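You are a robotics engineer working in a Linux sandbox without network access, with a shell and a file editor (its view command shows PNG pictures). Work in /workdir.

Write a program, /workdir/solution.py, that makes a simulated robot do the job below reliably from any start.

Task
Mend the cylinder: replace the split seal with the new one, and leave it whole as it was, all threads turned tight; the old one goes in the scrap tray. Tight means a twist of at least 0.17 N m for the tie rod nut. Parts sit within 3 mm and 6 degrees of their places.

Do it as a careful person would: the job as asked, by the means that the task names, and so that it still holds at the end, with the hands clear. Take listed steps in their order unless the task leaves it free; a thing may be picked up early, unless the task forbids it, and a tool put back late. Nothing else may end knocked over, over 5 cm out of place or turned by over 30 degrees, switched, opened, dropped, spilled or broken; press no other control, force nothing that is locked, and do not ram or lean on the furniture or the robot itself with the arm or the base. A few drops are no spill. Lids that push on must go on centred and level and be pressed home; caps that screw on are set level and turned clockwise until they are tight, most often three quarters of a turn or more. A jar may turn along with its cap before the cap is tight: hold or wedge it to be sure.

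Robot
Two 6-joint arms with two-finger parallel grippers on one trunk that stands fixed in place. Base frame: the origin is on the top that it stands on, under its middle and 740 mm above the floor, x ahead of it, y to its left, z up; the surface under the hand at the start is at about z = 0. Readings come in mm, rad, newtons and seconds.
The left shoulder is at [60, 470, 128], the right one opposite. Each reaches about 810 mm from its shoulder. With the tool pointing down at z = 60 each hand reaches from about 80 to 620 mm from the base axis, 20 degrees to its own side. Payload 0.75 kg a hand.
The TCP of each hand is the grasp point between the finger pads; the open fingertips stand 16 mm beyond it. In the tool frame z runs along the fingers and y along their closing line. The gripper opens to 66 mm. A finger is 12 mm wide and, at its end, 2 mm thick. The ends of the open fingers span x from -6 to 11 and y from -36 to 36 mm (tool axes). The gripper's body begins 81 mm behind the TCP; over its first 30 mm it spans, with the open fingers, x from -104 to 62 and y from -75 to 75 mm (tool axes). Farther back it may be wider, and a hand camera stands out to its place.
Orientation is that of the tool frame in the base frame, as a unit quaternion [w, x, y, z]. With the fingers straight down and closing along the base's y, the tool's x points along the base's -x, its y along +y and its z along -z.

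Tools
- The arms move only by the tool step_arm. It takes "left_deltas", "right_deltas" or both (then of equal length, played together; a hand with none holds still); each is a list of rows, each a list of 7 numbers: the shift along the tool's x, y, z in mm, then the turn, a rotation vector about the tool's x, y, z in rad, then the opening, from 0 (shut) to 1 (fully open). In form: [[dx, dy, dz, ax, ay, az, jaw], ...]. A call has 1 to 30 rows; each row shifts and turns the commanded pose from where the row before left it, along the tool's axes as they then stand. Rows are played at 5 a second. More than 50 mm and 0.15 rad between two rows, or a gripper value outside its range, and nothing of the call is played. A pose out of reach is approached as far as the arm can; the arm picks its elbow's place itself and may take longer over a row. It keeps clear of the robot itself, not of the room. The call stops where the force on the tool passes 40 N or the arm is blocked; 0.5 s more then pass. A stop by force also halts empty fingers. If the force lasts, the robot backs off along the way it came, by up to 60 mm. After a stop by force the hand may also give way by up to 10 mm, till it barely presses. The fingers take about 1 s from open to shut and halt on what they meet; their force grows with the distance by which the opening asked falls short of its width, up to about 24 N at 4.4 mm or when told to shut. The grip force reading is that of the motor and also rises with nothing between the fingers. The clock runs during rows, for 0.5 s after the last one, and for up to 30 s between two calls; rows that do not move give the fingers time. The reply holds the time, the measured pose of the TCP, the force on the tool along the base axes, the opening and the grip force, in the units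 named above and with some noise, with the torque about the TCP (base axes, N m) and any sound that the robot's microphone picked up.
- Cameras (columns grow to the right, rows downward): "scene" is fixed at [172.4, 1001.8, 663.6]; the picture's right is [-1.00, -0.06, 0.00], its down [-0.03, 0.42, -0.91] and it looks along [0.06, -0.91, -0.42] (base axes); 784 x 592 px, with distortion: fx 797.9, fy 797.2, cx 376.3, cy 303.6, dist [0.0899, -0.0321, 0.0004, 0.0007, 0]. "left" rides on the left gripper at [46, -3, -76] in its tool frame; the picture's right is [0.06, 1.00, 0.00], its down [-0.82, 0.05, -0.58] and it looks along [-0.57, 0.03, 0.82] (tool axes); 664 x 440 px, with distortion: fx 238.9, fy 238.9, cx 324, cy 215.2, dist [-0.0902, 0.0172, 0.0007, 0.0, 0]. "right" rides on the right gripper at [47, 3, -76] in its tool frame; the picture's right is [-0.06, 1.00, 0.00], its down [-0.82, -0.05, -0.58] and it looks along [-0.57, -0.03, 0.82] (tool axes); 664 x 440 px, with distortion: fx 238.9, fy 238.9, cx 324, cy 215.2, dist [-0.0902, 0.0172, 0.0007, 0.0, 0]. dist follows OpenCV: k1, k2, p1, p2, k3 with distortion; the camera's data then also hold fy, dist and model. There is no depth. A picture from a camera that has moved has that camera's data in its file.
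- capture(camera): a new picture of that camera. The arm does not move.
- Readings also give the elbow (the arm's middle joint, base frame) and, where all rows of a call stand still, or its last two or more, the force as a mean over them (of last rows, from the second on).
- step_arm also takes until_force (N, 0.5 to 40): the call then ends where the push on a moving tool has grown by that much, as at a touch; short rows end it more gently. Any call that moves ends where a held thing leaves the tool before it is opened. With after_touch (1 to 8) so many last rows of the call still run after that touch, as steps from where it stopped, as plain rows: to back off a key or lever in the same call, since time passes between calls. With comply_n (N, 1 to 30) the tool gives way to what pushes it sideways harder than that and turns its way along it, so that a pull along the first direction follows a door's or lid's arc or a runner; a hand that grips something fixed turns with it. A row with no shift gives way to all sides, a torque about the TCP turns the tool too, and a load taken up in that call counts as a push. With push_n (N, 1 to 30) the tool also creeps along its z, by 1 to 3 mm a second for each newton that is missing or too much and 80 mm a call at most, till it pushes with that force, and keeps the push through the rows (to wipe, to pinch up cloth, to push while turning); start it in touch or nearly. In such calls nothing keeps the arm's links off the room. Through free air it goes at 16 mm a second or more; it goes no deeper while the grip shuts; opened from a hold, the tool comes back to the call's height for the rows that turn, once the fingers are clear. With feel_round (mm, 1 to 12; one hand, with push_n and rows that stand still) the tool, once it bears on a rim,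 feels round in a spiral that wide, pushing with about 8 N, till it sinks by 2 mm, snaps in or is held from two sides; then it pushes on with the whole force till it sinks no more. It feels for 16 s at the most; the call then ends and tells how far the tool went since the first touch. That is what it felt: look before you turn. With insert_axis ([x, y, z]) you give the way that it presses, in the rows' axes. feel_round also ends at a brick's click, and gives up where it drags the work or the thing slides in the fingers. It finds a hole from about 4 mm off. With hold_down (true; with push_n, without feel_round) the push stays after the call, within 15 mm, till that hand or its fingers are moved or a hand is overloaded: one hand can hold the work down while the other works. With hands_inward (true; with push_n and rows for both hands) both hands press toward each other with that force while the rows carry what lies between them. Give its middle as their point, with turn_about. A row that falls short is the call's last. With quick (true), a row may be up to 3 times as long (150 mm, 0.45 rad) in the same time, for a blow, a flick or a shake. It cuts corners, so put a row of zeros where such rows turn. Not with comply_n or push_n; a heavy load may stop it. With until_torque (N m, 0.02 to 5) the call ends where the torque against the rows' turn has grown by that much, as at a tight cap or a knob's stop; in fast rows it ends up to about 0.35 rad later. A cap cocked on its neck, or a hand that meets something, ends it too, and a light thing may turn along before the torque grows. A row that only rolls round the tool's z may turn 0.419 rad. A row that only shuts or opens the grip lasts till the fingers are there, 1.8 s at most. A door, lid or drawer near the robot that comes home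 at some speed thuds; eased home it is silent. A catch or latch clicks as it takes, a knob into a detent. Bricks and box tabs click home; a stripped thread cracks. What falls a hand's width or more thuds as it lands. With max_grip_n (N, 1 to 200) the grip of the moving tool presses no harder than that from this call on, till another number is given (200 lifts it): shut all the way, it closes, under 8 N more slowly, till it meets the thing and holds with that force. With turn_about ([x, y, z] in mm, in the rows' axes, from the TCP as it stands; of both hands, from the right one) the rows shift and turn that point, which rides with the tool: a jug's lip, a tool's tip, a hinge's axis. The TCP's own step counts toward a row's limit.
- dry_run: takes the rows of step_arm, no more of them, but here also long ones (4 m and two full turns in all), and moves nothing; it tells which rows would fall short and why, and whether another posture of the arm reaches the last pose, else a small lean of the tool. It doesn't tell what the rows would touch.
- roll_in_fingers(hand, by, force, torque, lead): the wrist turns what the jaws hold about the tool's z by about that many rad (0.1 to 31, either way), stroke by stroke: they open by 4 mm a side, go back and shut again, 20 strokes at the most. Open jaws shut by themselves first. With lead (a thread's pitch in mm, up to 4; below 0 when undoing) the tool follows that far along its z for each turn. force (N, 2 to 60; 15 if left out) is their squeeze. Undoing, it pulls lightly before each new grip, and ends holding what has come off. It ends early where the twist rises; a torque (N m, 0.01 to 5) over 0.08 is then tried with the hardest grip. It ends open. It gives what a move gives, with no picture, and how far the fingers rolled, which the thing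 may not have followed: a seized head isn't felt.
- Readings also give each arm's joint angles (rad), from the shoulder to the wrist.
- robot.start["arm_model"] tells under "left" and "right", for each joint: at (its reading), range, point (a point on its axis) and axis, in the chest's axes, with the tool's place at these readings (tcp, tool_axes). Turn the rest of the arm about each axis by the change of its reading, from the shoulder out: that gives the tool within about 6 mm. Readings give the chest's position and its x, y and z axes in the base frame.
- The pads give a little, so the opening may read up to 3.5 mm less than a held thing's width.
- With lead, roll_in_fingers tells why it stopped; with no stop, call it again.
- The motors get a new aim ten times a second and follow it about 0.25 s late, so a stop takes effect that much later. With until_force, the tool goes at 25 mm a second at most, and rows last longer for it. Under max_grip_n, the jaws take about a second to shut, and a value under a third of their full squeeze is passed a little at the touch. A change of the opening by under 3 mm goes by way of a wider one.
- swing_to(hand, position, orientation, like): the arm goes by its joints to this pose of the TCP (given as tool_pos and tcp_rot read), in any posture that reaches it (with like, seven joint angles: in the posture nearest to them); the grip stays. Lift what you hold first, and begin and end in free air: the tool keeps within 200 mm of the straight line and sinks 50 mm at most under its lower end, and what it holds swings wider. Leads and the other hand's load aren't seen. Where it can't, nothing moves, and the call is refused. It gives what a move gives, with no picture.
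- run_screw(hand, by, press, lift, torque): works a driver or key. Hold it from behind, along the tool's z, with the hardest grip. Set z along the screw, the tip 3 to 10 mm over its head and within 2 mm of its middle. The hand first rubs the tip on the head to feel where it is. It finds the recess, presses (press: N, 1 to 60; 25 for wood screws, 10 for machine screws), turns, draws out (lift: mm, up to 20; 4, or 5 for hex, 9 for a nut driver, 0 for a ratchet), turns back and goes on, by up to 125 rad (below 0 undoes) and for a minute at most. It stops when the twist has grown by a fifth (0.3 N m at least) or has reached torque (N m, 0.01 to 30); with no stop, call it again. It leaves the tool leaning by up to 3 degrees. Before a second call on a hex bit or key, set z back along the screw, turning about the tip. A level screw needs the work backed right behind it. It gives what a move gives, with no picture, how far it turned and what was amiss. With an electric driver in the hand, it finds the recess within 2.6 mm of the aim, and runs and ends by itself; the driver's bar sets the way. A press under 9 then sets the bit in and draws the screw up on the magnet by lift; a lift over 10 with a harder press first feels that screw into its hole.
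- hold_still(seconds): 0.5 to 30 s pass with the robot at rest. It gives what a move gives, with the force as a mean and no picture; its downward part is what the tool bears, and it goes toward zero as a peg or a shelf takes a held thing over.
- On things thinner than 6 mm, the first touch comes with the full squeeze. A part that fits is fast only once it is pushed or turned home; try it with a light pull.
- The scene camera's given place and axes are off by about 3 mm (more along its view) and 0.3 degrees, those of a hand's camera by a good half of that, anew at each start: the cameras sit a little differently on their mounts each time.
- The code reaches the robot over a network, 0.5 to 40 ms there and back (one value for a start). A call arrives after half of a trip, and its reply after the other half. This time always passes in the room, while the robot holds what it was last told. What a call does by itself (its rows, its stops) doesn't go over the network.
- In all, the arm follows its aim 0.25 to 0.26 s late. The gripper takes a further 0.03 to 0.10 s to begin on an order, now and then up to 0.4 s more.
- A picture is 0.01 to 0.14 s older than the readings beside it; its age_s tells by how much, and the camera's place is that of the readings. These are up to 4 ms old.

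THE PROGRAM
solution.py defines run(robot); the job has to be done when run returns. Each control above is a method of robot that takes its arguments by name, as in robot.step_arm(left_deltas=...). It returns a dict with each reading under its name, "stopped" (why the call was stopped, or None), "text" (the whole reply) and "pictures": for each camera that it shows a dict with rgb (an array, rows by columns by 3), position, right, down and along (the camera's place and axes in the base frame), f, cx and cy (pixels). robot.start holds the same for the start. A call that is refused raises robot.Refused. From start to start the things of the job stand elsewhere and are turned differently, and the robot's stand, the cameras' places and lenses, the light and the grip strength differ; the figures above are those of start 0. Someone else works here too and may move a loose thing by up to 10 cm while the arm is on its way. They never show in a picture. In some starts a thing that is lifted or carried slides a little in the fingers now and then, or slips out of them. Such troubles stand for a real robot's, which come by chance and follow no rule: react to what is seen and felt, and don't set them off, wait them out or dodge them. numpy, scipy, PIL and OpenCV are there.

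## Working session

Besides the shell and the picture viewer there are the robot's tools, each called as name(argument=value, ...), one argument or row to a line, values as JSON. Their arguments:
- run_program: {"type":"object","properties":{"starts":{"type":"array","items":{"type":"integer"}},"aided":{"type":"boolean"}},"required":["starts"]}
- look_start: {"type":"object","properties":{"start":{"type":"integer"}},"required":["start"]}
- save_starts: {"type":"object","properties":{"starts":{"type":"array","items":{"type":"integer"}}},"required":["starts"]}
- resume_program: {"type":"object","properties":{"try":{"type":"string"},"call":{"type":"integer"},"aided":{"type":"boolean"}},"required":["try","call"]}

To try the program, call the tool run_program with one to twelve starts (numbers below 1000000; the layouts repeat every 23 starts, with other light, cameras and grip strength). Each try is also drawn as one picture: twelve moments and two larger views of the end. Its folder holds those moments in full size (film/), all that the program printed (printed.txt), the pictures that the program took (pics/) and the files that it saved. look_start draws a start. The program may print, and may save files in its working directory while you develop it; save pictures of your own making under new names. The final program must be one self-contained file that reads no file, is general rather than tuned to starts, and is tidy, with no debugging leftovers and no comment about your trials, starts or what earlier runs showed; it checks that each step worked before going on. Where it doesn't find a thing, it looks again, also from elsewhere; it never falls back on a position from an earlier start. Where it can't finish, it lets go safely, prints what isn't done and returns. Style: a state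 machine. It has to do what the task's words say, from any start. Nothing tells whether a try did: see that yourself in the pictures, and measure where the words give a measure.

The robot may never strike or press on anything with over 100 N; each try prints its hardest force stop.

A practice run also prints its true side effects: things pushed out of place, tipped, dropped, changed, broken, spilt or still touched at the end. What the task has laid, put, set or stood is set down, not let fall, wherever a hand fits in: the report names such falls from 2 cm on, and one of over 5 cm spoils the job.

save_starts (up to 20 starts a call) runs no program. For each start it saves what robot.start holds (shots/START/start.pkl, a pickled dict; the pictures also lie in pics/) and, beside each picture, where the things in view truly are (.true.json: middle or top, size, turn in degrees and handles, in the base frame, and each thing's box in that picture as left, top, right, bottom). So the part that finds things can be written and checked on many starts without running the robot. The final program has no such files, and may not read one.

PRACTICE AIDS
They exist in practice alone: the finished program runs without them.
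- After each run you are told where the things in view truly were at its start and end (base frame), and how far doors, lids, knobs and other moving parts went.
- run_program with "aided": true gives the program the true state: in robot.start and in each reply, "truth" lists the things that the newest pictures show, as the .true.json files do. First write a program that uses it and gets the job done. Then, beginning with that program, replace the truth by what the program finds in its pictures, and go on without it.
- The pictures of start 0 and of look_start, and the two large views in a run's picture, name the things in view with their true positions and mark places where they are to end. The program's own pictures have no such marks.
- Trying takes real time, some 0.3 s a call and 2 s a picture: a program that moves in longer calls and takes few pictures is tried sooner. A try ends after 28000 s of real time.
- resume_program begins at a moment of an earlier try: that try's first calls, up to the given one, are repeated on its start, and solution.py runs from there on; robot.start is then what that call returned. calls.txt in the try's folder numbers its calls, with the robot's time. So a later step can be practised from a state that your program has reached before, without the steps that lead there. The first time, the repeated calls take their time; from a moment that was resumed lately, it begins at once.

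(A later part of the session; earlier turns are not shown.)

run_program(
  starts=[4,6,7,10,11,29,46,48,49,51,54,55],
  aided=true,
)

```text
start 4: the program ran to its end; ended at 1371 s after 805 calls; force stops 0; side effects: none; picture: runs/023_start4/film.png
truly, at the start (base frame, mm): piston rod middle [243.0, 0.0, 98.0], turned -90.0 degrees; new seal middle [311.0, -159.0, 7.0], turned 177.0 degrees; cylinder barrel middle [243.0, 0.0, 74.0], turned -90.0 degrees; cylinder head middle [237.0, 0.0, 129.0], turned -90.0 degrees; tie rod nut middle [215.0, 28.0, 143.0], turned -90.0 degrees; tie rod nut middle [271.0, 28.0, 143.0], turned -90.0 degrees; tie rod nut middle [215.0, -28.0, 143.0], turned -90.0 degrees; tie rod nut middle [271.0, -28.0, 143.0], turned -90.0 degrees; scrap tray top [180.0, -187.0, 4.0], turned 7.0 degrees; leaflet middle [517.0, -71.0, 133.0], turned -70.0 degrees; scrap tray middle [180.0, -187.0, 11.0], turned 7.0 degrees
truly, at the end (base frame, mm): piston rod middle [243.0, 0.0, 98.0], turned -90.0 degrees; cylinder barrel middle [243.0, 0.0, 74.0], turned -82.0 degrees; cylinder head middle [237.0, 0.0, 130.0], turned -90.0 degrees; tie rod nut middle [215.0, 28.0, 143.0], turned -162.0 degrees; tie rod nut middle [271.0, 28.0, 143.0], turned 2.0 degrees; tie rod nut middle [215.0, -28.0, 143.0], turned -127.0 degrees; tie rod nut middle [271.0, -28.0, 143.0], turned 133.0 degrees; split seal middle [178.0, -189.0, 11.0], turned -58.0 degrees; scrap tray top [180.0, -187.0, 4.0], turned 7.0 degrees; brass stem nut middle [278.0, 480.0, 7.0], turned -90.0 degrees; bellows cup middle [348.0, 480.0, 15.0], turned -90.0 degrees; backing plate middle [206.0, 550.0, 16.0], turned -90.0 degrees; brass stem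 nut middle [278.0, 545.0, 7.0], turned -90.0 degrees; bellows cup middle [348.0, 545.0, 15.0], turned -90.0 degrees; plate rest middle [206.0, 550.0, 6.0], turned -90.0 degrees; brass stem nut middle [278.0, 610.0, 7.0], turned -90.0 degrees
The cylinder has its new seal and is whole and tight; the split seal is in the scrap tray.

start 6: the program ran to its end; ended at 1352 s after 775 calls; force stops 0; side effects: none; picture: runs/023_start6/film.png
truly, at the start (base frame, mm): piston rod middle [243.0, -100.0, 98.0], turned -90.0 degrees; new seal middle [76.0, -134.0, 7.0], turned -179.0 degrees; cylinder barrel middle [243.0, -100.0, 74.0], turned -90.0 degrees; cylinder head middle [237.0, -100.0, 129.0], turned -90.0 degrees; tie rod nut middle [215.0, -72.0, 143.0], turned -90.0 degrees; tie rod nut middle [271.0, -72.0, 143.0], turned -90.0 degrees; tie rod nut middle [215.0, -128.0, 143.0], turned -90.0 degrees; tie rod nut middle [271.0, -128.0, 143.0], turned -90.0 degrees; scrap tray top [209.0, -294.0, 4.0], turned 169.0 degrees; bellows cup middle [348.0, 445.0, 15.0], turned -90.0 degrees; bellows cup middle [348.0, 510.0, 15.0], turned -90.0 degrees; brass stem nut middle [278.0, 445.0, 7.0], turned -90.0 degrees; brass stem nut middle [278.0, 510.0, 7.0], turned -90.0 degrees; backing plate middle [206.0, 450.0, 16.0], turned -90.0 degrees; bellows cup middle [348.0, 380.0, 15.0], turned -90.0 degrees; brass stem nut middle [278.0, 380.0, 7.0], turned -90.0 degrees
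truly, at the end (base frame, mm): piston rod middle [243.0, -100.0, 98.0], turned -90.0 degrees; cylinder barrel middle [243.0, -100.0, 74.0], turned -90.0 degrees; cylinder head middle [237.0, -100.0, 129.0], turned -91.0 degrees; tie rod nut middle [215.0, -72.0, 143.0], turned -173.0 degrees; tie rod nut middle [271.0, -72.0, 143.0], turned 169.0 degrees; tie rod nut middle [215.0, -128.0, 143.0], turned -151.0 degrees; tie rod nut middle [271.0, -128.0, 143.0], turned 154.0 degrees; split seal middle [208.0, -294.0, 11.0], turned -91.0 degrees; scrap tray top [209.0, -294.0, 4.0], turned 169.0 degrees; backing plate middle [206.0, 450.0, 16.0], turned -90.0 degrees; brass stem nut middle [278.0, 380.0, 7.0], turned -90.0 degrees; brass stem nut middle [278.0, 445.0, 7.0], turned -90.0 degrees; plate rest middle [206.0, 450.0, 6.0], turned -90.0 degrees; bellows cup middle [348.0, 380.0, 15.0], turned -90.0 degrees; bellows cup middle [348.0, 445.0, 15.0], turned -90.0 degrees; brass stem nut middle [278.0, 510.0, 7.0], turned -90.0 degrees
The cylinder has its new seal and is whole and tight; the split seal is in the scrap tray.

start 7: the program ran to its end; ended at 1430 s after 838 calls; force stops 0; side effects: none; picture: runs/023_start7/film.png
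truly, at the start (base frame, mm): piston rod middle [243.0, -100.0, 98.0], turned -90.0 degrees; new seal middle [135.0, -40.0, 7.0], turned 106.0 degrees; cylinder barrel middle [243.0, -100.0, 74.0], turned -90.0 degrees; cylinder head middle [237.0, -100.0, 129.0], turned -90.0 degrees; tie rod nut middle [215.0, -72.0, 143.0], turned -90.0 degrees; tie rod nut middle [271.0, -72.0, 143.0], turned -90.0 degrees; tie rod nut middle [215.0, -128.0, 143.0], turned -90.0 degrees; tie rod nut middle [271.0, -128.0, 143.0], turned -90.0 degrees; scrap tray top [203.0, -309.0, 4.0], turned -122.0 degrees; bellows cup middle [348.0, 445.0, 15.0], turned -90.0 degrees; bellows cup middle [348.0, 510.0, 15.0], turned -90.0 degrees; bellows cup middle [348.0, 380.0, 15.0], turned -90.0 degrees; brass stem nut middle [278.0, 445.0, 7.0], turned -90.0 degrees; brass stem nut middle [278.0, 510.0, 7.0], turned -90.0 degrees; brass stem nut middle [278.0, 380.0, 7.0], turned -90.0 degrees; leaflet middle [597.0, 700.0, 133.0], turned -90.0 degrees
truly, at the end (base frame, mm): piston rod middle [243.0, -100.0, 98.0], turned -87.0 degrees; new seal middle [243.0, -100.0, 57.0], turned 1.0 degrees; cylinder barrel middle [243.0, -100.0, 74.0], turned -91.0 degrees; cylinder head middle [237.0, -100.0, 130.0], turned -90.0 degrees; tie rod nut middle [215.0, -72.0, 143.0], turned -179.0 degrees; tie rod nut middle [271.0, -72.0, 143.0], turned 129.0 degrees; tie rod nut middle [215.0, -128.0, 143.0], turned -124.0 degrees; tie rod nut middle [271.0, -128.0, 143.0], turned 146.0 degrees; split seal middle [205.0, -313.0, 11.0], turned 92.0 degrees; scrap tray top [203.0, -309.0, 4.0], turned -122.0 degrees; backing plate middle [206.0, 450.0, 16.0], turned -90.0 degrees; brass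 stem nut middle [278.0, 380.0, 7.0], turned -90.0 degrees; brass stem nut middle [278.0, 445.0, 7.0], turned -90.0 degrees; plate rest middle [206.0, 450.0, 6.0], turned -90.0 degrees; bellows cup middle [348.0, 380.0, 15.0], turned -90.0 degrees; bellows cup middle [348.0, 445.0, 15.0], turned -90.0 degrees
Setback: the fourth nut is still on its thread.
Setback: the fingers shut to 0 mm, not on the fourth nut.
The cylinder has its new seal and is whole and tight; the split seal is in the scrap tray.

start 10: the program ran to its end; ended at 1677 s after 1001 calls; force stops 0; side effects: none; picture: runs/023_start10/film.png
truly, at the start (base frame, mm): piston rod middle [243.0, 0.0, 98.0], turned -90.0 degrees; new seal middle [132.0, -129.0, 7.0], turned -86.0 degrees; cylinder barrel middle [243.0, 0.0, 74.0], turned -90.0 degrees; cylinder head middle [237.0, 0.0, 129.0], turned -90.0 degrees; tie rod nut middle [215.0, 28.0, 143.0], turned -90.0 degrees; tie rod nut middle [271.0, 28.0, 143.0], turned -90.0 degrees; tie rod nut middle [215.0, -28.0, 143.0], turned -90.0 degrees; tie rod nut middle [271.0, -28.0, 143.0], turned -90.0 degrees; scrap tray top [243.0, -290.0, 4.0], turned -90.0 degrees; scrap tray middle [243.0, -290.0, 11.0], turned -90.0 degrees; leaflet middle [510.0, 6.0, 133.0], turned -93.0 degrees; yellow-capped suction cup middle [68.0, -230.0, 22.0], turned -80.0 degrees
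truly, at the end (base frame, mm): piston rod middle [243.0, 0.0, 98.0], turned -89.0 degrees; cylinder barrel middle [243.0, 0.0, 74.0], turned -91.0 degrees; cylinder head middle [237.0, 0.0, 130.0], turned -90.0 degrees; tie rod nut middle [215.0, 28.0, 143.0], turned -158.0 degrees; tie rod nut middle [271.0, 28.0, 143.0], turned 158.0 degrees; tie rod nut middle [215.0, -28.0, 143.0], turned -93.0 degrees; tie rod nut middle [271.0, -28.0, 143.0], turned 134.0 degrees; split seal middle [244.0, -293.0, 11.0], turned 93.0 degrees; scrap tray top [243.0, -290.0, 4.0], turned -90.0 degrees; brass stem nut middle [278.0, 480.0, 7.0], turned -90.0 degrees; bellows cup middle [348.0, 480.0, 15.0], turned -90.0 degrees; scrap tray middle [243.0, -290.0, 11.0], turned -90.0 degrees; backing plate middle [206.0, 550.0, 16.0], turned -90.0 degrees; brass stem nut middle [278.0, 545.0, 7.0], turned -90.0 degrees; plate rest middle [206.0, 550.0, 6.0], turned -90.0 degrees; bellows cup middle [348.0, 545.0, 15.0], turned -90.0 degrees
Setback: the barrel has left the fingers.
Setback: stopped in row 20 (left hand): the held thing left the tool; the commanded pose is now the measured one.
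Setback: stopped in row 10 (right hand): the held thing left the tool; the commanded pose is now the measured one.
The cylinder has its new seal and is whole and tight; the split seal is in the scrap tray.

start 11: the program ran to its end; ended at 1381 s after 806 calls; force stops 0; side effects: none; picture: runs/023_start11/film.png
truly, at the start (base frame, mm): piston rod middle [243.0, 0.0, 98.0], turned -90.0 degrees; new seal middle [108.0, -55.0, 7.0], turned -174.0 degrees; cylinder barrel middle [243.0, 0.0, 74.0], turned -90.0 degrees; cylinder head middle [237.0, 0.0, 129.0], turned -90.0 degrees; tie rod nut middle [215.0, 28.0, 143.0], turned -90.0 degrees; tie rod nut middle [271.0, 28.0, 143.0], turned -90.0 degrees; tie rod nut middle [215.0, -28.0, 143.0], turned -90.0 degrees; tie rod nut middle [271.0, -28.0, 143.0], turned -90.0 degrees; scrap tray top [286.0, -146.0, 4.0], turned 92.0 degrees; scrap tray middle [286.0, -146.0, 11.0], turned 92.0 degrees; leaflet middle [531.0, 74.0, 133.0], turned -74.0 degrees; yellow-capped suction cup middle [68.0, -230.0, 22.0], turned -80.0 degrees
truly, at the end (base frame, mm): piston rod middle [243.0, 0.0, 98.0], turned -91.0 degrees; cylinder barrel middle [243.0, 0.0, 74.0], turned -90.0 degrees; cylinder head middle [237.0, 0.0, 129.0], turned -90.0 degrees; tie rod nut middle [215.0, 28.0, 143.0], turned -179.0 degrees; tie rod nut middle [271.0, 28.0, 143.0], turned 164.0 degrees; tie rod nut middle [215.0, -28.0, 143.0], turned -139.0 degrees; tie rod nut middle [271.0, -28.0, 143.0], turned 168.0 degrees; split seal middle [287.0, -149.0, 11.0], turned 134.0 degrees; scrap tray top [286.0, -146.0, 4.0], turned 92.0 degrees; brass stem nut middle [278.0, 480.0, 7.0], turned -90.0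 degrees; bellows cup middle [348.0, 480.0, 15.0], turned -90.0 degrees; backing plate middle [206.0, 550.0, 16.0], turned -90.0 degrees; brass stem nut middle [278.0, 545.0, 7.0], turned -90.0 degrees; plate rest middle [206.0, 550.0, 6.0], turned -90.0 degrees; bellows cup middle [348.0, 545.0, 15.0], turned -90.0 degrees; brass stem nut middle [278.0, 610.0, 7.0], turned -90.0 degrees
The cylinder has its new seal and is whole and tight; the split seal is in the scrap tray.

start 29: the program ran to its end; ended at 1349 s after 780 calls; force stops 0; side effects: none; picture: runs/023_start29/film.png
truly, at the start (base frame, mm): piston rod middle [243.0, -100.0, 98.0], turned -90.0 degrees; new seal middle [76.0, -134.0, 7.0], turned -179.0 degrees; cylinder barrel middle [243.0, -100.0, 74.0], turned -90.0 degrees; cylinder head middle [237.0, -100.0, 129.0], turned -90.0 degrees; tie rod nut middle [215.0, -72.0, 143.0], turned -90.0 degrees; tie rod nut middle [271.0, -72.0, 143.0], turned -90.0 degrees; tie rod nut middle [215.0, -128.0, 143.0], turned -90.0 degrees; tie rod nut middle [271.0, -128.0, 143.0], turned -90.0 degrees; scrap tray top [209.0, -294.0, 4.0], turned 169.0 degrees; bellows cup middle [348.0, 445.0, 15.0], turned -90.0 degrees; bellows cup middle [348.0, 510.0, 15.0], turned -90.0 degrees; bellows cup middle [348.0, 380.0, 15.0], turned -90.0 degrees; brass stem nut middle [278.0, 445.0, 7.0], turned -90.0 degrees; brass stem nut middle [278.0, 510.0, 7.0], turned -90.0 degrees; scrap tray middle [209.0, -294.0, 11.0], turned 169.0 degrees; brass stem nut middle [278.0, 380.0, 7.0], turned -90.0 degrees
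truly, at the end (base frame, mm): piston rod middle [243.0, -100.0, 98.0], turned -90.0 degrees; new seal middle [243.0, -100.0, 57.0], turned 166.0 degrees; cylinder barrel middle [243.0, -100.0, 74.0], turned -90.0 degrees; cylinder head middle [237.0, -100.0, 129.0], turned -90.0 degrees; tie rod nut middle [215.0, -72.0, 143.0], turned 126.0 degrees; tie rod nut middle [271.0, -72.0, 143.0], turned -177.0 degrees; tie rod nut middle [215.0, -128.0, 143.0], turned -158.0 degrees; tie rod nut middle [271.0, -128.0, 143.0], turned -151.0 degrees; split seal middle [210.0, -291.0, 11.0], turned -92.0 degrees; scrap tray top [209.0, -294.0, 4.0], turned 169.0 degrees; backing plate middle [206.0, 450.0, 16.0], turned -90.0 degrees; brass stem nut middle [278.0, 380.0, 7.0], turned -90.0 degrees; brass stem nut middle [278.0, 445.0, 7.0], turned -90.0 degrees; plate rest middle [206.0, 450.0, 6.0], turned -90.0 degrees; bellows cup middle [348.0, 380.0, 15.0], turned -90.0 degrees; bellows cup middle [348.0, 445.0, 15.0], turned -90.0 degrees
The cylinder has its new seal and is whole and tight; the split seal is in the scrap tray.

start 46: the program ran to its end; ended at 1352 s after 796 calls; force stops 0; side effects: none; picture: runs/023_start46/film.png
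truly, at the start (base frame, mm): piston rod middle [243.0, 0.0, 98.0], turned -90.0 degrees; new seal middle [122.0, -71.0, 7.0], turned -128.0 degrees; cylinder barrel middle [243.0, 0.0, 74.0], turned -90.0 degrees; cylinder head middle [237.0, 0.0, 129.0], turned -90.0 degrees; tie rod nut middle [215.0, 28.0, 143.0], turned -90.0 degrees; tie rod nut middle [271.0, 28.0, 143.0], turned -90.0 degrees; tie rod nut middle [215.0, -28.0, 143.0], turned -90.0 degrees; tie rod nut middle [271.0, -28.0, 143.0], turned -90.0 degrees; scrap tray top [262.0, -176.0, 4.0], turned -56.0 degrees; scrap tray middle [262.0, -176.0, 11.0], turned -56.0 degrees; leaflet middle [571.0, -73.0, 133.0], turned -101.0 degrees; yellow-capped suction cup middle [68.0, -230.0, 22.0], turned -80.0 degrees
truly, at the end (base frame, mm): piston rod middle [243.0, 0.0, 98.0], turned -90.0 degrees; cylinder barrel middle [243.0, 0.0, 74.0], turned -91.0 degrees; cylinder head middle [237.0, 0.0, 130.0], turned -91.0 degrees; tie rod nut middle [215.0, 28.0, 143.0], turned 145.0 degrees; tie rod nut middle [271.0, 28.0, 143.0], turned 90.0 degrees; tie rod nut middle [215.0, -28.0, 143.0], turned -111.0 degrees; tie rod nut middle [271.0, -28.0, 143.0], turned -132.0 degrees; split seal middle [261.0, -177.0, 11.0], turned -124.0 degrees; scrap tray top [262.0, -176.0, 4.0], turned -56.0 degrees; brass stem nut middle [278.0, 480.0, 7.0], turned -90.0 degrees; bellows cup middle [348.0, 480.0, 15.0], turned -90.0 degrees; backing plate middle [206.0, 550.0, 16.0], turned -90.0 degrees; brass stem nut middle [278.0, 545.0, 7.0], turned -90.0 degrees; plate rest middle [206.0, 550.0, 6.0], turned -90.0 degrees; bellows cup middle [348.0, 545.0, 15.0], turned -90.0 degrees; brass stem nut middle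 [278.0, 610.0, 7.0], turned -90.0 degrees
The cylinder has its new seal and is whole and tight; the split seal is in the scrap tray.

start 48: the program ran to its end; ended at 1286 s after 766 calls; force stops 0; side effects: none; picture: runs/023_start48/film.png
truly, at the start (base frame, mm): piston rod middle [243.0, -100.0, 98.0], turned -90.0 degrees; new seal middle [183.0, 10.0, 7.0], turned 108.0 degrees; cylinder barrel middle [243.0, -100.0, 74.0], turned -90.0 degrees; cylinder head middle [237.0, -100.0, 129.0], turned -90.0 degrees; tie rod nut middle [215.0, -72.0, 143.0], turned -90.0 degrees; tie rod nut middle [271.0, -72.0, 143.0], turned -90.0 degrees; tie rod nut middle [215.0, -128.0, 143.0], turned -90.0 degrees; tie rod nut middle [271.0, -128.0, 143.0], turned -90.0 degrees; scrap tray top [206.0, -347.0, 4.0], turned 132.0 degrees; bellows cup middle [348.0, 445.0, 15.0], turned -90.0 degrees; bellows cup middle [348.0, 510.0, 15.0], turned -90.0 degrees; brass stem nut middle [278.0, 445.0, 7.0], turned -90.0 degrees; brass stem nut middle [278.0, 510.0, 7.0], turned -90.0 degrees; backing plate middle [206.0, 450.0, 16.0], turned -90.0 degrees; bellows cup middle [348.0, 380.0, 15.0], turned -90.0 degrees; brass stem nut middle [278.0, 380.0, 7.0], turned -90.0 degrees
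truly, at the end (base frame, mm): piston rod middle [243.0, -100.0, 98.0], turned -90.0 degrees; new seal middle [243.0, -100.0, 57.0], turned 123.0 degrees; cylinder barrel middle [243.0, -100.0, 74.0], turned -90.0 degrees; cylinder head middle [237.0, -100.0, 129.0], turned -90.0 degrees; tie rod nut middle [215.0, -72.0, 143.0], turned -177.0 degrees; tie rod nut middle [271.0, -72.0, 143.0], turned 74.0 degrees; tie rod nut middle [215.0, -128.0, 143.0], turned 129.0 degrees; tie rod nut middle [271.0, -128.0, 143.0], turned 157.0 degrees; split seal middle [206.0, -352.0, 11.0], turned 74.0 degrees; scrap tray top [206.0, -347.0, 4.0], turned 132.0 degrees; backing plate middle [206.0, 450.0, 16.0], turned -90.0 degrees; brass stem nut middle [278.0, 380.0, 7.0], turned -90.0 degrees; brass stem nut middle [278.0, 445.0, 7.0], turned -90.0 degrees; plate rest middle [206.0, 450.0, 6.0], turned -90.0 degrees; bellows cup middle [348.0, 380.0, 15.0], turned -90.0 degrees; bellows cup middle [348.0, 445.0, 15.0], turned -90.0 degrees
The cylinder has its new seal and is whole and tight; the split seal is in the scrap tray.

start 49: the program ran to its end; ended at 1398 s after 813 calls; force stops 0; side effects: none; picture: runs/023_start49/film.png
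truly, at the start (base frame, mm): piston rod middle [243.0, 0.0, 98.0], turned -90.0 degrees; new seal middle [76.0, -81.0, 7.0], turned 63.0 degrees; cylinder barrel middle [243.0, 0.0, 74.0], turned -90.0 degrees; cylinder head middle [237.0, 0.0, 129.0], turned -90.0 degrees; tie rod nut middle [215.0, 28.0, 143.0], turned -90.0 degrees; tie rod nut middle [271.0, 28.0, 143.0], turned -90.0 degrees; tie rod nut middle [215.0, -28.0, 143.0], turned -90.0 degrees; tie rod nut middle [271.0, -28.0, 143.0], turned -90.0 degrees; scrap tray top [243.0, -290.0, 4.0], turned -90.0 degrees; bellows cup middle [348.0, 480.0, 15.0], turned -90.0 degrees; brass stem nut middle [278.0, 480.0, 7.0], turned -90.0 degrees; bellows cup middle [348.0, 545.0, 15.0], turned -90.0 degrees; scrap tray middle [243.0, -290.0, 11.0], turned -90.0 degrees; brass stem nut middle [278.0, 545.0, 7.0], turned -90.0 degrees; backing plate middle [206.0, 550.0, 16.0], turned -90.0 degrees; bellows cup middle [348.0, 610.0, 15.0], turned -90.0 degrees
truly, at the end (base frame, mm): piston rod middle [243.0, 0.0, 98.0], turned -91.0 degrees; cylinder barrel middle [243.0, 0.0, 74.0], turned -90.0 degrees; cylinder head middle [237.0, 0.0, 130.0], turned -91.0 degrees; tie rod nut middle [215.0, 28.0, 143.0], turned -159.0 degrees; tie rod nut middle [271.0, 28.0, 143.0], turned 154.0 degrees; tie rod nut middle [215.0, -28.0, 143.0], turned -154.0 degrees; tie rod nut middle [271.0, -28.0, 143.0], turned -62.0 degrees; split seal middle [252.0, -297.0, 11.0], turned 87.0 degrees; scrap tray top [243.0, -290.0, 4.0], turned -90.0 degrees; brass stem nut middle [278.0, 480.0, 7.0], turned -90.0 degrees; bellows cup middle [348.0, 480.0, 15.0], turned -90.0 degrees; scrap tray middle [243.0, -290.0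, 11.0], turned -90.0 degrees; backing plate middle [206.0, 550.0, 16.0], turned -90.0 degrees; brass stem nut middle [278.0, 545.0, 7.0], turned -90.0 degrees; plate rest middle [206.0, 550.0, 6.0], turned -90.0 degrees; bellows cup middle [348.0, 545.0, 15.0], turned -90.0 degrees
The cylinder has its new seal and is whole and tight; the split seal is in the scrap tray.

start 51: the program ran to its end; ended at 634 s after 336 calls; force stops 0; side effects: none; picture: runs/023_start51/film.png
truly, at the start (base frame, mm): piston rod middle [243.0, -100.0, 98.0], turned -90.0 degrees; new seal middle [356.0, -78.0, 7.0], turned -105.0 degrees; cylinder barrel middle [243.0, -100.0, 74.0], turned -90.0 degrees; cylinder head middle [237.0, -100.0, 129.0], turned -90.0 degrees; tie rod nut middle [215.0, -72.0, 143.0], turned -90.0 degrees; tie rod nut middle [271.0, -72.0, 143.0], turned -90.0 degrees; tie rod nut middle [215.0, -128.0, 143.0], turned -90.0 degrees; tie rod nut middle [271.0, -128.0, 143.0], turned -90.0 degrees; scrap tray top [230.0, -348.0, 4.0], turned -153.0 degrees; scrap tray middle [230.0, -348.0, 11.0], turned -153.0 degrees; bellows cup middle [348.0, 445.0, 15.0], turned -90.0 degrees; bellows cup middle [348.0, 510.0, 15.0], turned -90.0 degrees; brass stem nut middle [278.0, 445.0, 7.0], turned -90.0 degrees; brass stem nut middle [278.0, 510.0, 7.0], turned -90.0 degrees; backing plate middle [206.0, 450.0, 16.0], turned -90.0 degrees; bellows cup middle [348.0, 380.0, 15.0], turned -90.0 degrees
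truly, at the end (base frame, mm): piston rod middle [243.0, -100.0, 98.0], turned -90.0 degrees; new seal middle [356.0, -78.0, 7.0], turned -105.0 degrees; cylinder barrel middle [73.0, -122.0, 40.0], turned -64.0 degrees; cylinder head middle [430.0, -458.0, 20.0], turned -147.0 degrees; tie rod nut middle [176.0, -240.0, 11.0], turned -68.0 degrees; tie rod nut middle [118.0, -182.0, 11.0], turned -108.0 degrees; tie rod nut middle [343.0, -255.0, 11.0], turned -93.0 degrees; tie rod nut middle [372.0, -331.0, 11.0], turned 111.0 degrees; split seal middle [243.0, -101.0, 57.0], turned -89.0 degrees; scrap tray top [230.0, -348.0, 4.0], turned -153.0 degrees; backing plate middle [206.0, 450.0, 16.0], turned -90.0 degrees; brass stem nut middle [278.0, 380.0, 7.0], turned -90.0 degrees; scrap tray middle [230.0, -348.0, 11.0], turned -153.0 degrees; brass stem nut middle [278.0, 445.0, 7.0], turned -90.0 degrees; plate rest middle [206.0, 450.0, 6.0], turned -90.0 degrees; bellows cup middle [348.0, 380.0, 15.0], turned -90.0 degrees
Setback: the right hand has no free way to [216. -71. 205.].
Setback: the right hand has no free way to [216. -71. 205.].
Setback: the right hand has no free way to [216. -71. 205.].
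Setback: the right hand has no free way to [216. -71. 205.].
Setback: the right hand has no free way to [216. -71. 205.].
Setback: the right hand has no free way to [216. -71. 205.].
Setback: the right hand has no free way to [216. -71. 205.].
Setback: the right hand has no free way to [216. -71. 205.].
Setback: the right hand has no free way to [216. -71. 205.].
Setback: the right hand has no free way to [216. -71. 205.].
Setback: the right hand has no free way to [216. -71. 205.].
Setback: the right hand has no free way to [216. -71. 205.].
Not done: fourth nut (fetch), third nut (fetch), second nut (fetch), first nut (fetch), head (fetch), barrel (fetch), new seal (fetch), split seal (grip)

start 54: the program ran to its end; ended at 1342 s after 780 calls; force stops 0; side effects: none; picture: runs/023_start54/film.png
truly, at the start (base frame, mm): piston rod middle [243.0, -100.0, 98.0], turned -90.0 degrees; new seal middle [103.0, -105.0, 7.0], turned -154.0 degrees; cylinder barrel middle [243.0, -100.0, 74.0], turned -90.0 degrees; cylinder head middle [237.0, -100.0, 129.0], turned -90.0 degrees; tie rod nut middle [215.0, -72.0, 143.0], turned -90.0 degrees; tie rod nut middle [271.0, -72.0, 143.0], turned -90.0 degrees; tie rod nut middle [215.0, -128.0, 143.0], turned -90.0 degrees; tie rod nut middle [271.0, -128.0, 143.0], turned -90.0 degrees; scrap tray top [243.0, -390.0, 4.0], turned -90.0 degrees; bellows cup middle [348.0, 445.0, 15.0], turned -90.0 degrees; bellows cup middle [348.0, 510.0, 15.0], turned -90.0 degrees; brass stem nut middle [278.0, 445.0, 7.0], turned -90.0 degrees; brass stem nut middle [278.0, 510.0, 7.0], turned -90.0 degrees; backing plate middle [206.0, 450.0, 16.0], turned -90.0 degrees; bellows cup middle [348.0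, 380.0, 15.0], turned -90.0 degrees; brass stem nut middle [278.0, 380.0, 7.0], turned -90.0 degrees
truly, at the end (base frame, mm): piston rod middle [243.0, -100.0, 98.0], turned -90.0 degrees; new seal middle [243.0, -100.0, 57.0], turned 56.0 degrees; cylinder barrel middle [243.0, -100.0, 74.0], turned -90.0 degrees; cylinder head middle [237.0, -100.0, 129.0], turned -90.0 degrees; tie rod nut middle [215.0, -72.0, 143.0], turned 153.0 degrees; tie rod nut middle [271.0, -72.0, 143.0], turned 174.0 degrees; tie rod nut middle [215.0, -128.0, 143.0], turned 129.0 degrees; tie rod nut middle [271.0, -128.0, 143.0], turned -148.0 degrees; split seal middle [242.0, -389.0, 11.0], turned -123.0 degrees; scrap tray top [243.0, -390.0, 4.0], turned -90.0 degrees; backing plate middle [206.0, 450.0, 16.0], turned -90.0 degrees; brass stem nut middle [278.0, 380.0, 7.0], turned -90.0 degrees; brass stem nut middle [278.0, 445.0, 7.0], turned -90.0 degrees; scrap tray middle [243.0, -390.0, 11.0], turned -90.0 degrees; plate rest middle [206.0, 450.0, 6.0], turned -90.0 degrees; bellows cup middle [348.0, 380.0, 15.0], turned -90.0 degrees
The cylinder has its new seal and is whole and tight; the split seal is in the scrap tray.

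start 55: the program ran to its end; ended at 1314 s after 782 calls; force stops 0; side effects: none; picture: runs/023_start55/film.png
truly, at the start (base frame, mm): piston rod middle [243.0, -100.0, 98.0], turned -90.0 degrees; new seal middle [59.0, -147.0, 7.0], turned -18.0 degrees; cylinder barrel middle [243.0, -100.0, 74.0], turned -90.0 degrees; cylinder head middle [237.0, -100.0, 129.0], turned -90.0 degrees; tie rod nut middle [215.0, -72.0, 143.0], turned -90.0 degrees; tie rod nut middle [271.0, -72.0, 143.0], turned -90.0 degrees; tie rod nut middle [215.0, -128.0, 143.0], turned -90.0 degrees; tie rod nut middle [271.0, -128.0, 143.0], turned -90.0 degrees; scrap tray top [243.0, -390.0, 4.0], turned -90.0 degrees; bellows cup middle [348.0, 445.0, 15.0], turned -90.0 degrees; bellows cup middle [348.0, 510.0, 15.0], turned -90.0 degrees; brass stem nut middle [278.0, 445.0, 7.0], turned -90.0 degrees; brass stem nut middle [278.0, 510.0, 7.0], turned -90.0 degrees; backing plate middle [206.0, 450.0, 16.0], turned -90.0 degrees; bellows cup middle [348.0, 380.0, 15.0], turned -90.0 degrees; brass stem nut middle [278.0, 380.0, 7.0], turned -90.0 degrees
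truly, at the end (base frame, mm): piston rod middle [243.0, -100.0, 98.0], turned -90.0 degrees; cylinder barrel middle [243.0, -100.0, 74.0], turned -104.0 degrees; cylinder head middle [237.0, -100.0, 129.0], turned -90.0 degrees; tie rod nut middle [215.0, -72.0, 143.0], turned 140.0 degrees; tie rod nut middle [271.0, -72.0, 143.0], turned 98.0 degrees; tie rod nut middle [215.0, -128.0, 143.0], turned -171.0 degrees; tie rod nut middle [271.0, -128.0, 143.0], turned 142.0 degrees; split seal middle [241.0, -392.0, 11.0], turned 58.0 degrees; scrap tray top [243.0, -390.0, 4.0], turned -90.0 degrees; backing plate middle [206.0, 450.0, 16.0], turned -90.0 degrees; brass stem nut middle [278.0, 380.0, 7.0], turned -90.0 degrees; brass stem nut middle [278.0, 445.0, 7.0], turned -90.0 degrees; scrap tray middle [243.0, -390.0, 11.0], turned -90.0 degrees; plate rest middle [206.0, 450.0, 6.0], turned -90.0 degrees; bellows cup middle [348.0, 380.0, 15.0], turned -90.0 degrees; bellows cup middle [348.0, 445.0, 15.0], turned -90.0 degrees
The cylinder has its new seal and is whole and tight; the split seal is in the scrap tray.
```

```bash
cd /workdir; grep -A14 "== PARK barrel" runs/023_start51/log.txt | cut -c1-220; ls runs/023_start51/state3*; echo; grep -B22 -A32 "still on its thread" runs/023_start7/log.txt | cut -c1-200
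```

```text
== PARK barrel call 282 t 554.7 cpu 116
  travel r 282 283 [  71.5 -122.1   98.5] heading 116 q [1.51, -0.01, 2.05, 0.07, 0.98, -0.54] miss [ 0.4 -0.6 -0.7]
  sight 284 r 0.89/238 0.86/193 fix [-0.4 -0.6  0.8  0.1 -0.1 -0.1] at [  71.4 -123.3   98.5] load [  72.8 -125.4   25.    25.9    0.4] slid [-0.1 -0.2  0.2  0.  -0.1 -0. ] [([74.0, -125.0], [25.0, 105.0], -64.0, 0)]
  move 285 z 68.7 miss [0.  1.7 4.6 0.5 0.  0.2] F [-0.4  0.  14.3]
  sight 289 r 0.85/232 fix [-0.2 -0.4  0.2 -0.1  0.1 -0. ] at [  69.5 -120.7  130.7]
  standing barrel True 0.84/218 [  71.7 -122.4    0.3   26.4    0. ] [([73.0, -122.0], [0.0, 80.0], -64.0, 0)] None
== GRIP split seal call 289 t 567.2 cpu 119
   PRINT Setback: the right hand has no free way to [216. -71. 205.].
   FAILED -> RECOVER
== RECOVER split seal call 290 t 569.4 cpu 121
  move 293 z 132.3 miss [-0.1  0.1  0.2  0.  -0.   0. ] F [ 0.4 -2.8 -2.3]
== GRIP split seal call 293 t 573.0 cpu 121
   PRINT Setback: the right hand has no free way to [216. -71. 205.].
   FAILED -> RECOVER
== RECOVER split seal call 294 t 574.8 cpu 123
runs/023_start51/state301.pkl
runs/023_start51/state302.pkl
runs/023_start51/state305.pkl
runs/023_start51/state306.pkl
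runs/023_start51/state309.pkl
runs/023_start51/state310.pkl
runs/023_start51/state313.pkl
runs/023_start51/state314.pkl
runs/023_start51/state317.pkl
runs/023_start51/state318.pkl
runs/023_start51/state321.pkl
runs/023_start51/state322.pkl
runs/023_start51/state325.pkl
runs/023_start51/state326.pkl
runs/023_start51/state329.pkl
runs/023_start51/state330.pkl
runs/023_start51/state333.pkl
runs/023_start51/state334.pkl
runs/023_start51/state335.pkl

  travel r 179 181 [  58.4 -217.8   51.3] heading 90 q [1.53, -0.14, 2.37, 0.07, 0.97, 0.05] miss [-0.2  1.4 -1.2]
  sight 182 r 66 66 64 55 64 65 56 62 46 56 0.00/0 fix [0. 0. 0. 0. 0. 0.] at [  58.2 -216.4   50.1] load [  58.  -216.2   24.8 -145.7    2.2] slid [-0.1  0.  -0.9  0.  -2.4  0. ] [([58.0, -217.0], [2
  move 183 z 20.3 miss [ 1.3 -0.6  5.   0.8 -0.4  0.4] F [-0.9 -6.3 25.5]
  sight 187 r 0.00/0 fix [0. 0. 0. 0. 0. 0.] at [  61.3 -219.2   69.7]
  standing third nut True 0.96/54 [  60.7 -218.5    1.  -145.7    0. ] [([61.0, -219.0], [0.0, 22.0], -124.0, 0)] None
== UNSCREW fourth nut call 187 t 397.0 cpu 97
  travel r 188 189 [ 271. -128.  205.] heading 58 q [0.98, 0.14, 1.46, 0.07, 1.57, 0.06] miss [-1.2 -0.3 -0.4]
  sight 190 r 0.88/368 fix [-0.1  0.1  0.2  0.   0.1 -0. ] at [ 269.6 -128.3  204.7]
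  sight 192 r 0.86/388 fix [ 0.2 -0.1  0.1 -0.  -0.   0. ] at [ 272.4 -128.5  176.3]
  settle True 2 [ 0.6  0.3 -2.3 -0.1 -0.1  0. ]
  move 195 z 159.0 miss [-0.5 -0.7 -1.3 -0.2  0.   0.2] F [0.9 2.1 5.6]
  settle True 1 [ 0.3  0.5 -1.6  0.2 -0.   0.1]
  roll 200 -5.70 5.69 M -0.05 w 21.7 g 33.6 [ 272.3 -126.2  159. ]
  roll 205 -5.70 5.68 M -0.06 w 21.8 g 33.3 [ 272.5 -125.9  160.2]
  roll 210 -5.70 5.69 M -0.05 w 21.9 g 33.1 [ 272.7 -125.6  162. ]
  roll 215 -5.70 5.68 M -0.07 w 21.7 g 32.9 [ 272.7 -125.8  163.2]
  roll 220 -5.70 5.68 M -0.04 w 22.1 g 32.6 [ 272.5 -125.7  164.7]
  roll 225 -5.70 5.68 M 0.01 w 21.7 g 33.1 [ 273.  -125.5  166.5]
  roll 230 -5.70 5.68 M 0.02 w 22.1 g 33.0 [ 272.8 -125.3  167. ]
  take 232 22.1 33.2 [-0.2 -0.  11. ]
  move 233 z 178.0 miss [-0.1 -0.7 -6.3 -0.4  0.1  0.2] F [-0.6 -0.2 -8.7]
  move 234 z 167.0 miss [ 0.1 -0.3 -0.2  0.2 -0.2  0.1] F [ 6.   6.8 16.4]
   PRINT Setback: the fourth nut is still on its thread.
   FAILED -> RECOVER
== RECOVER fourth nut call 236 t 480.0 cpu 99
  move 239 z 205.0 miss [-0.2 -1.1 -3.7 -0.2  0.1  0.6] F [-0.3 -0.8 -8. ]
== UNSCREW fourth nut call 239 t 483.3 cpu 99
  travel r 240 242 [ 271. -128.  205.] heading 58 q [0.98, 0.15, 1.46, 0.06, 1.56, 0.07] miss [ 1.2 -0.4 -1.7]
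  sight 243 r 0.80/365 fix [-0.  -0.1  0.1  0.   0.  -0. ] at [ 272.2 -128.5  203.4]
  sight 245 r 0.85/386 fix [ 0.1 -0.  -0.1  0.  -0.  -0. ] at [ 270.7 -127.9  179.3]
  mounted fourth nut 0.94/66 0.93/67 0.93/67 True rise 7.6 [-0.1 -0.1  7.6 -0.1  0.1 -0. ] [([271.0, -128.0], [139.0, 161.0], 25.0, 0)] [([243.0, -100.0], [22.0, 174.0], -90.0, 0)]
  settle True 0 [-0.3  0.1 -2.2 -0.2  0.2  0.2]
  move 246 z 166.6 miss [ 0.7  0.1 -0.1 -0.  -0.1  0.2] F [1.1 2.4 6.1]
  settle True 2 [-0.4 -0.1 -2.  -0.1  0.3 -0.3]
   ! 252 ['stopped in row 7 (right hand): the held thing left the tool; the commanded pose is now the measured one']
  roll 252 -5.70 2.13 M -0.07 w 0.0 g 25.6 [ 255.2 -119.   165.6]
  take 255 27.9 0.0 [-0.2 -0.  11. ]
   PRINT Setback: the fingers shut to 0 mm, not on the fourth nut.
   FAILED -> RECOVER
== RECOVER fourth nut call 255 t 506.7 cpu 101
  move 258 z 205.0 miss [-0.6 -1.5 -2.3 -0.8  0.4 -1.6] F [-1.9 -1.2 -8.2]
== UNSCREW fourth nut call 258 t 509.9 cpu 101
  travel r 259 260 [ 271. -128.  205.] heading 58 q [0.98, 0.15, 1.46, 0.06, 1.58, 0.09] miss [ 0.7 -1.7 -1. ]
  sight 261 r 0.88/366 fix [-0.2 -0.3 -0.2  0.1  0.   0. ] at [ 271.5 -130.   203.9]
  sight 263 r 0.87/381 fix [ 0.   0.1  0.1  0.1 -0.   0. ] at [ 271.6 -126.6  183.8]
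  mounted fourth nut 0.90/63 0.89/63 0.89/63 True rise 6.9 [-0.  -0.1  6.9 -0.1  0.4 -0. ] [([271.0, -128.0], [139.0, 161.0], -13.0, 0)] [([243.0, -100.0], [22.0, 174.0], -87.0, 0)]
  settle True 1 [-0.4  0.7 -4.5 -0.2  0.3  0.1]
  move 265 z 165.9 miss [ 0.8  0.4 -4.1 -0.2  0.1  0. ] F [2.2 2.7 5.9]
  settle True 2 [-0.4 -0.1 -0.8 -0.2  0.  -0.1]
  roll 271 -5.70 5.68 M 0.03 w 21.9 g 33.2 [ 273.1 -125.6  165.7]
  take 273 21.9 33.0 [-0.2 -0.   9.9]
  move 274 z 176.9 miss [-0.6 -1.  -1.7 -0.2  0.1  0.1] F [ 0.4  0.1 -7.6]
== LIFT fourth nut call 274 t 530.3 cpu 102
  move 275 z 192.9 miss [-1.5  1.3 -1.3  0.1 -0.1  0.2] F [-0.4  0.8 -8.3]
  sight 276 r 64 64 64 65 65 65 65 65 33 65 0.86/384 fix [ 0.2 -0.1  0.5  0.   0.   0. ] at [ 269.8 -126.6  192.1] load [ 269.4 -126.9  166.7    0.2    1.4] slid [-0.3 -0.1 -1.5  0.2 -1.5  0. ] [([269
```

```bash
cd /workdir && ls && wc -l src/*.py && ls runs | tail -20
```

```text
dev
pics
runs
shots
solution.py
src
start0
tools
v
    86 src/a_geometry.py
   336 src/b_vision.py
    62 src/c_models.py
   324 src/d_arm.py
   100 src/e_bench.py
    96 src/f_search.py
   435 src/g_cell.py
   204 src/h_plan.py
   446 src/i_job.py
  2089 total
020_start8
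020_start9
021_start26
021_start29
022_start26
022_start27
022_start28
022_start29
023_start10
023_start11
023_start29
023_start4
023_start46
023_start48
023_start49
023_start51
023_start54
023_start55
023_start6
023_start7
```

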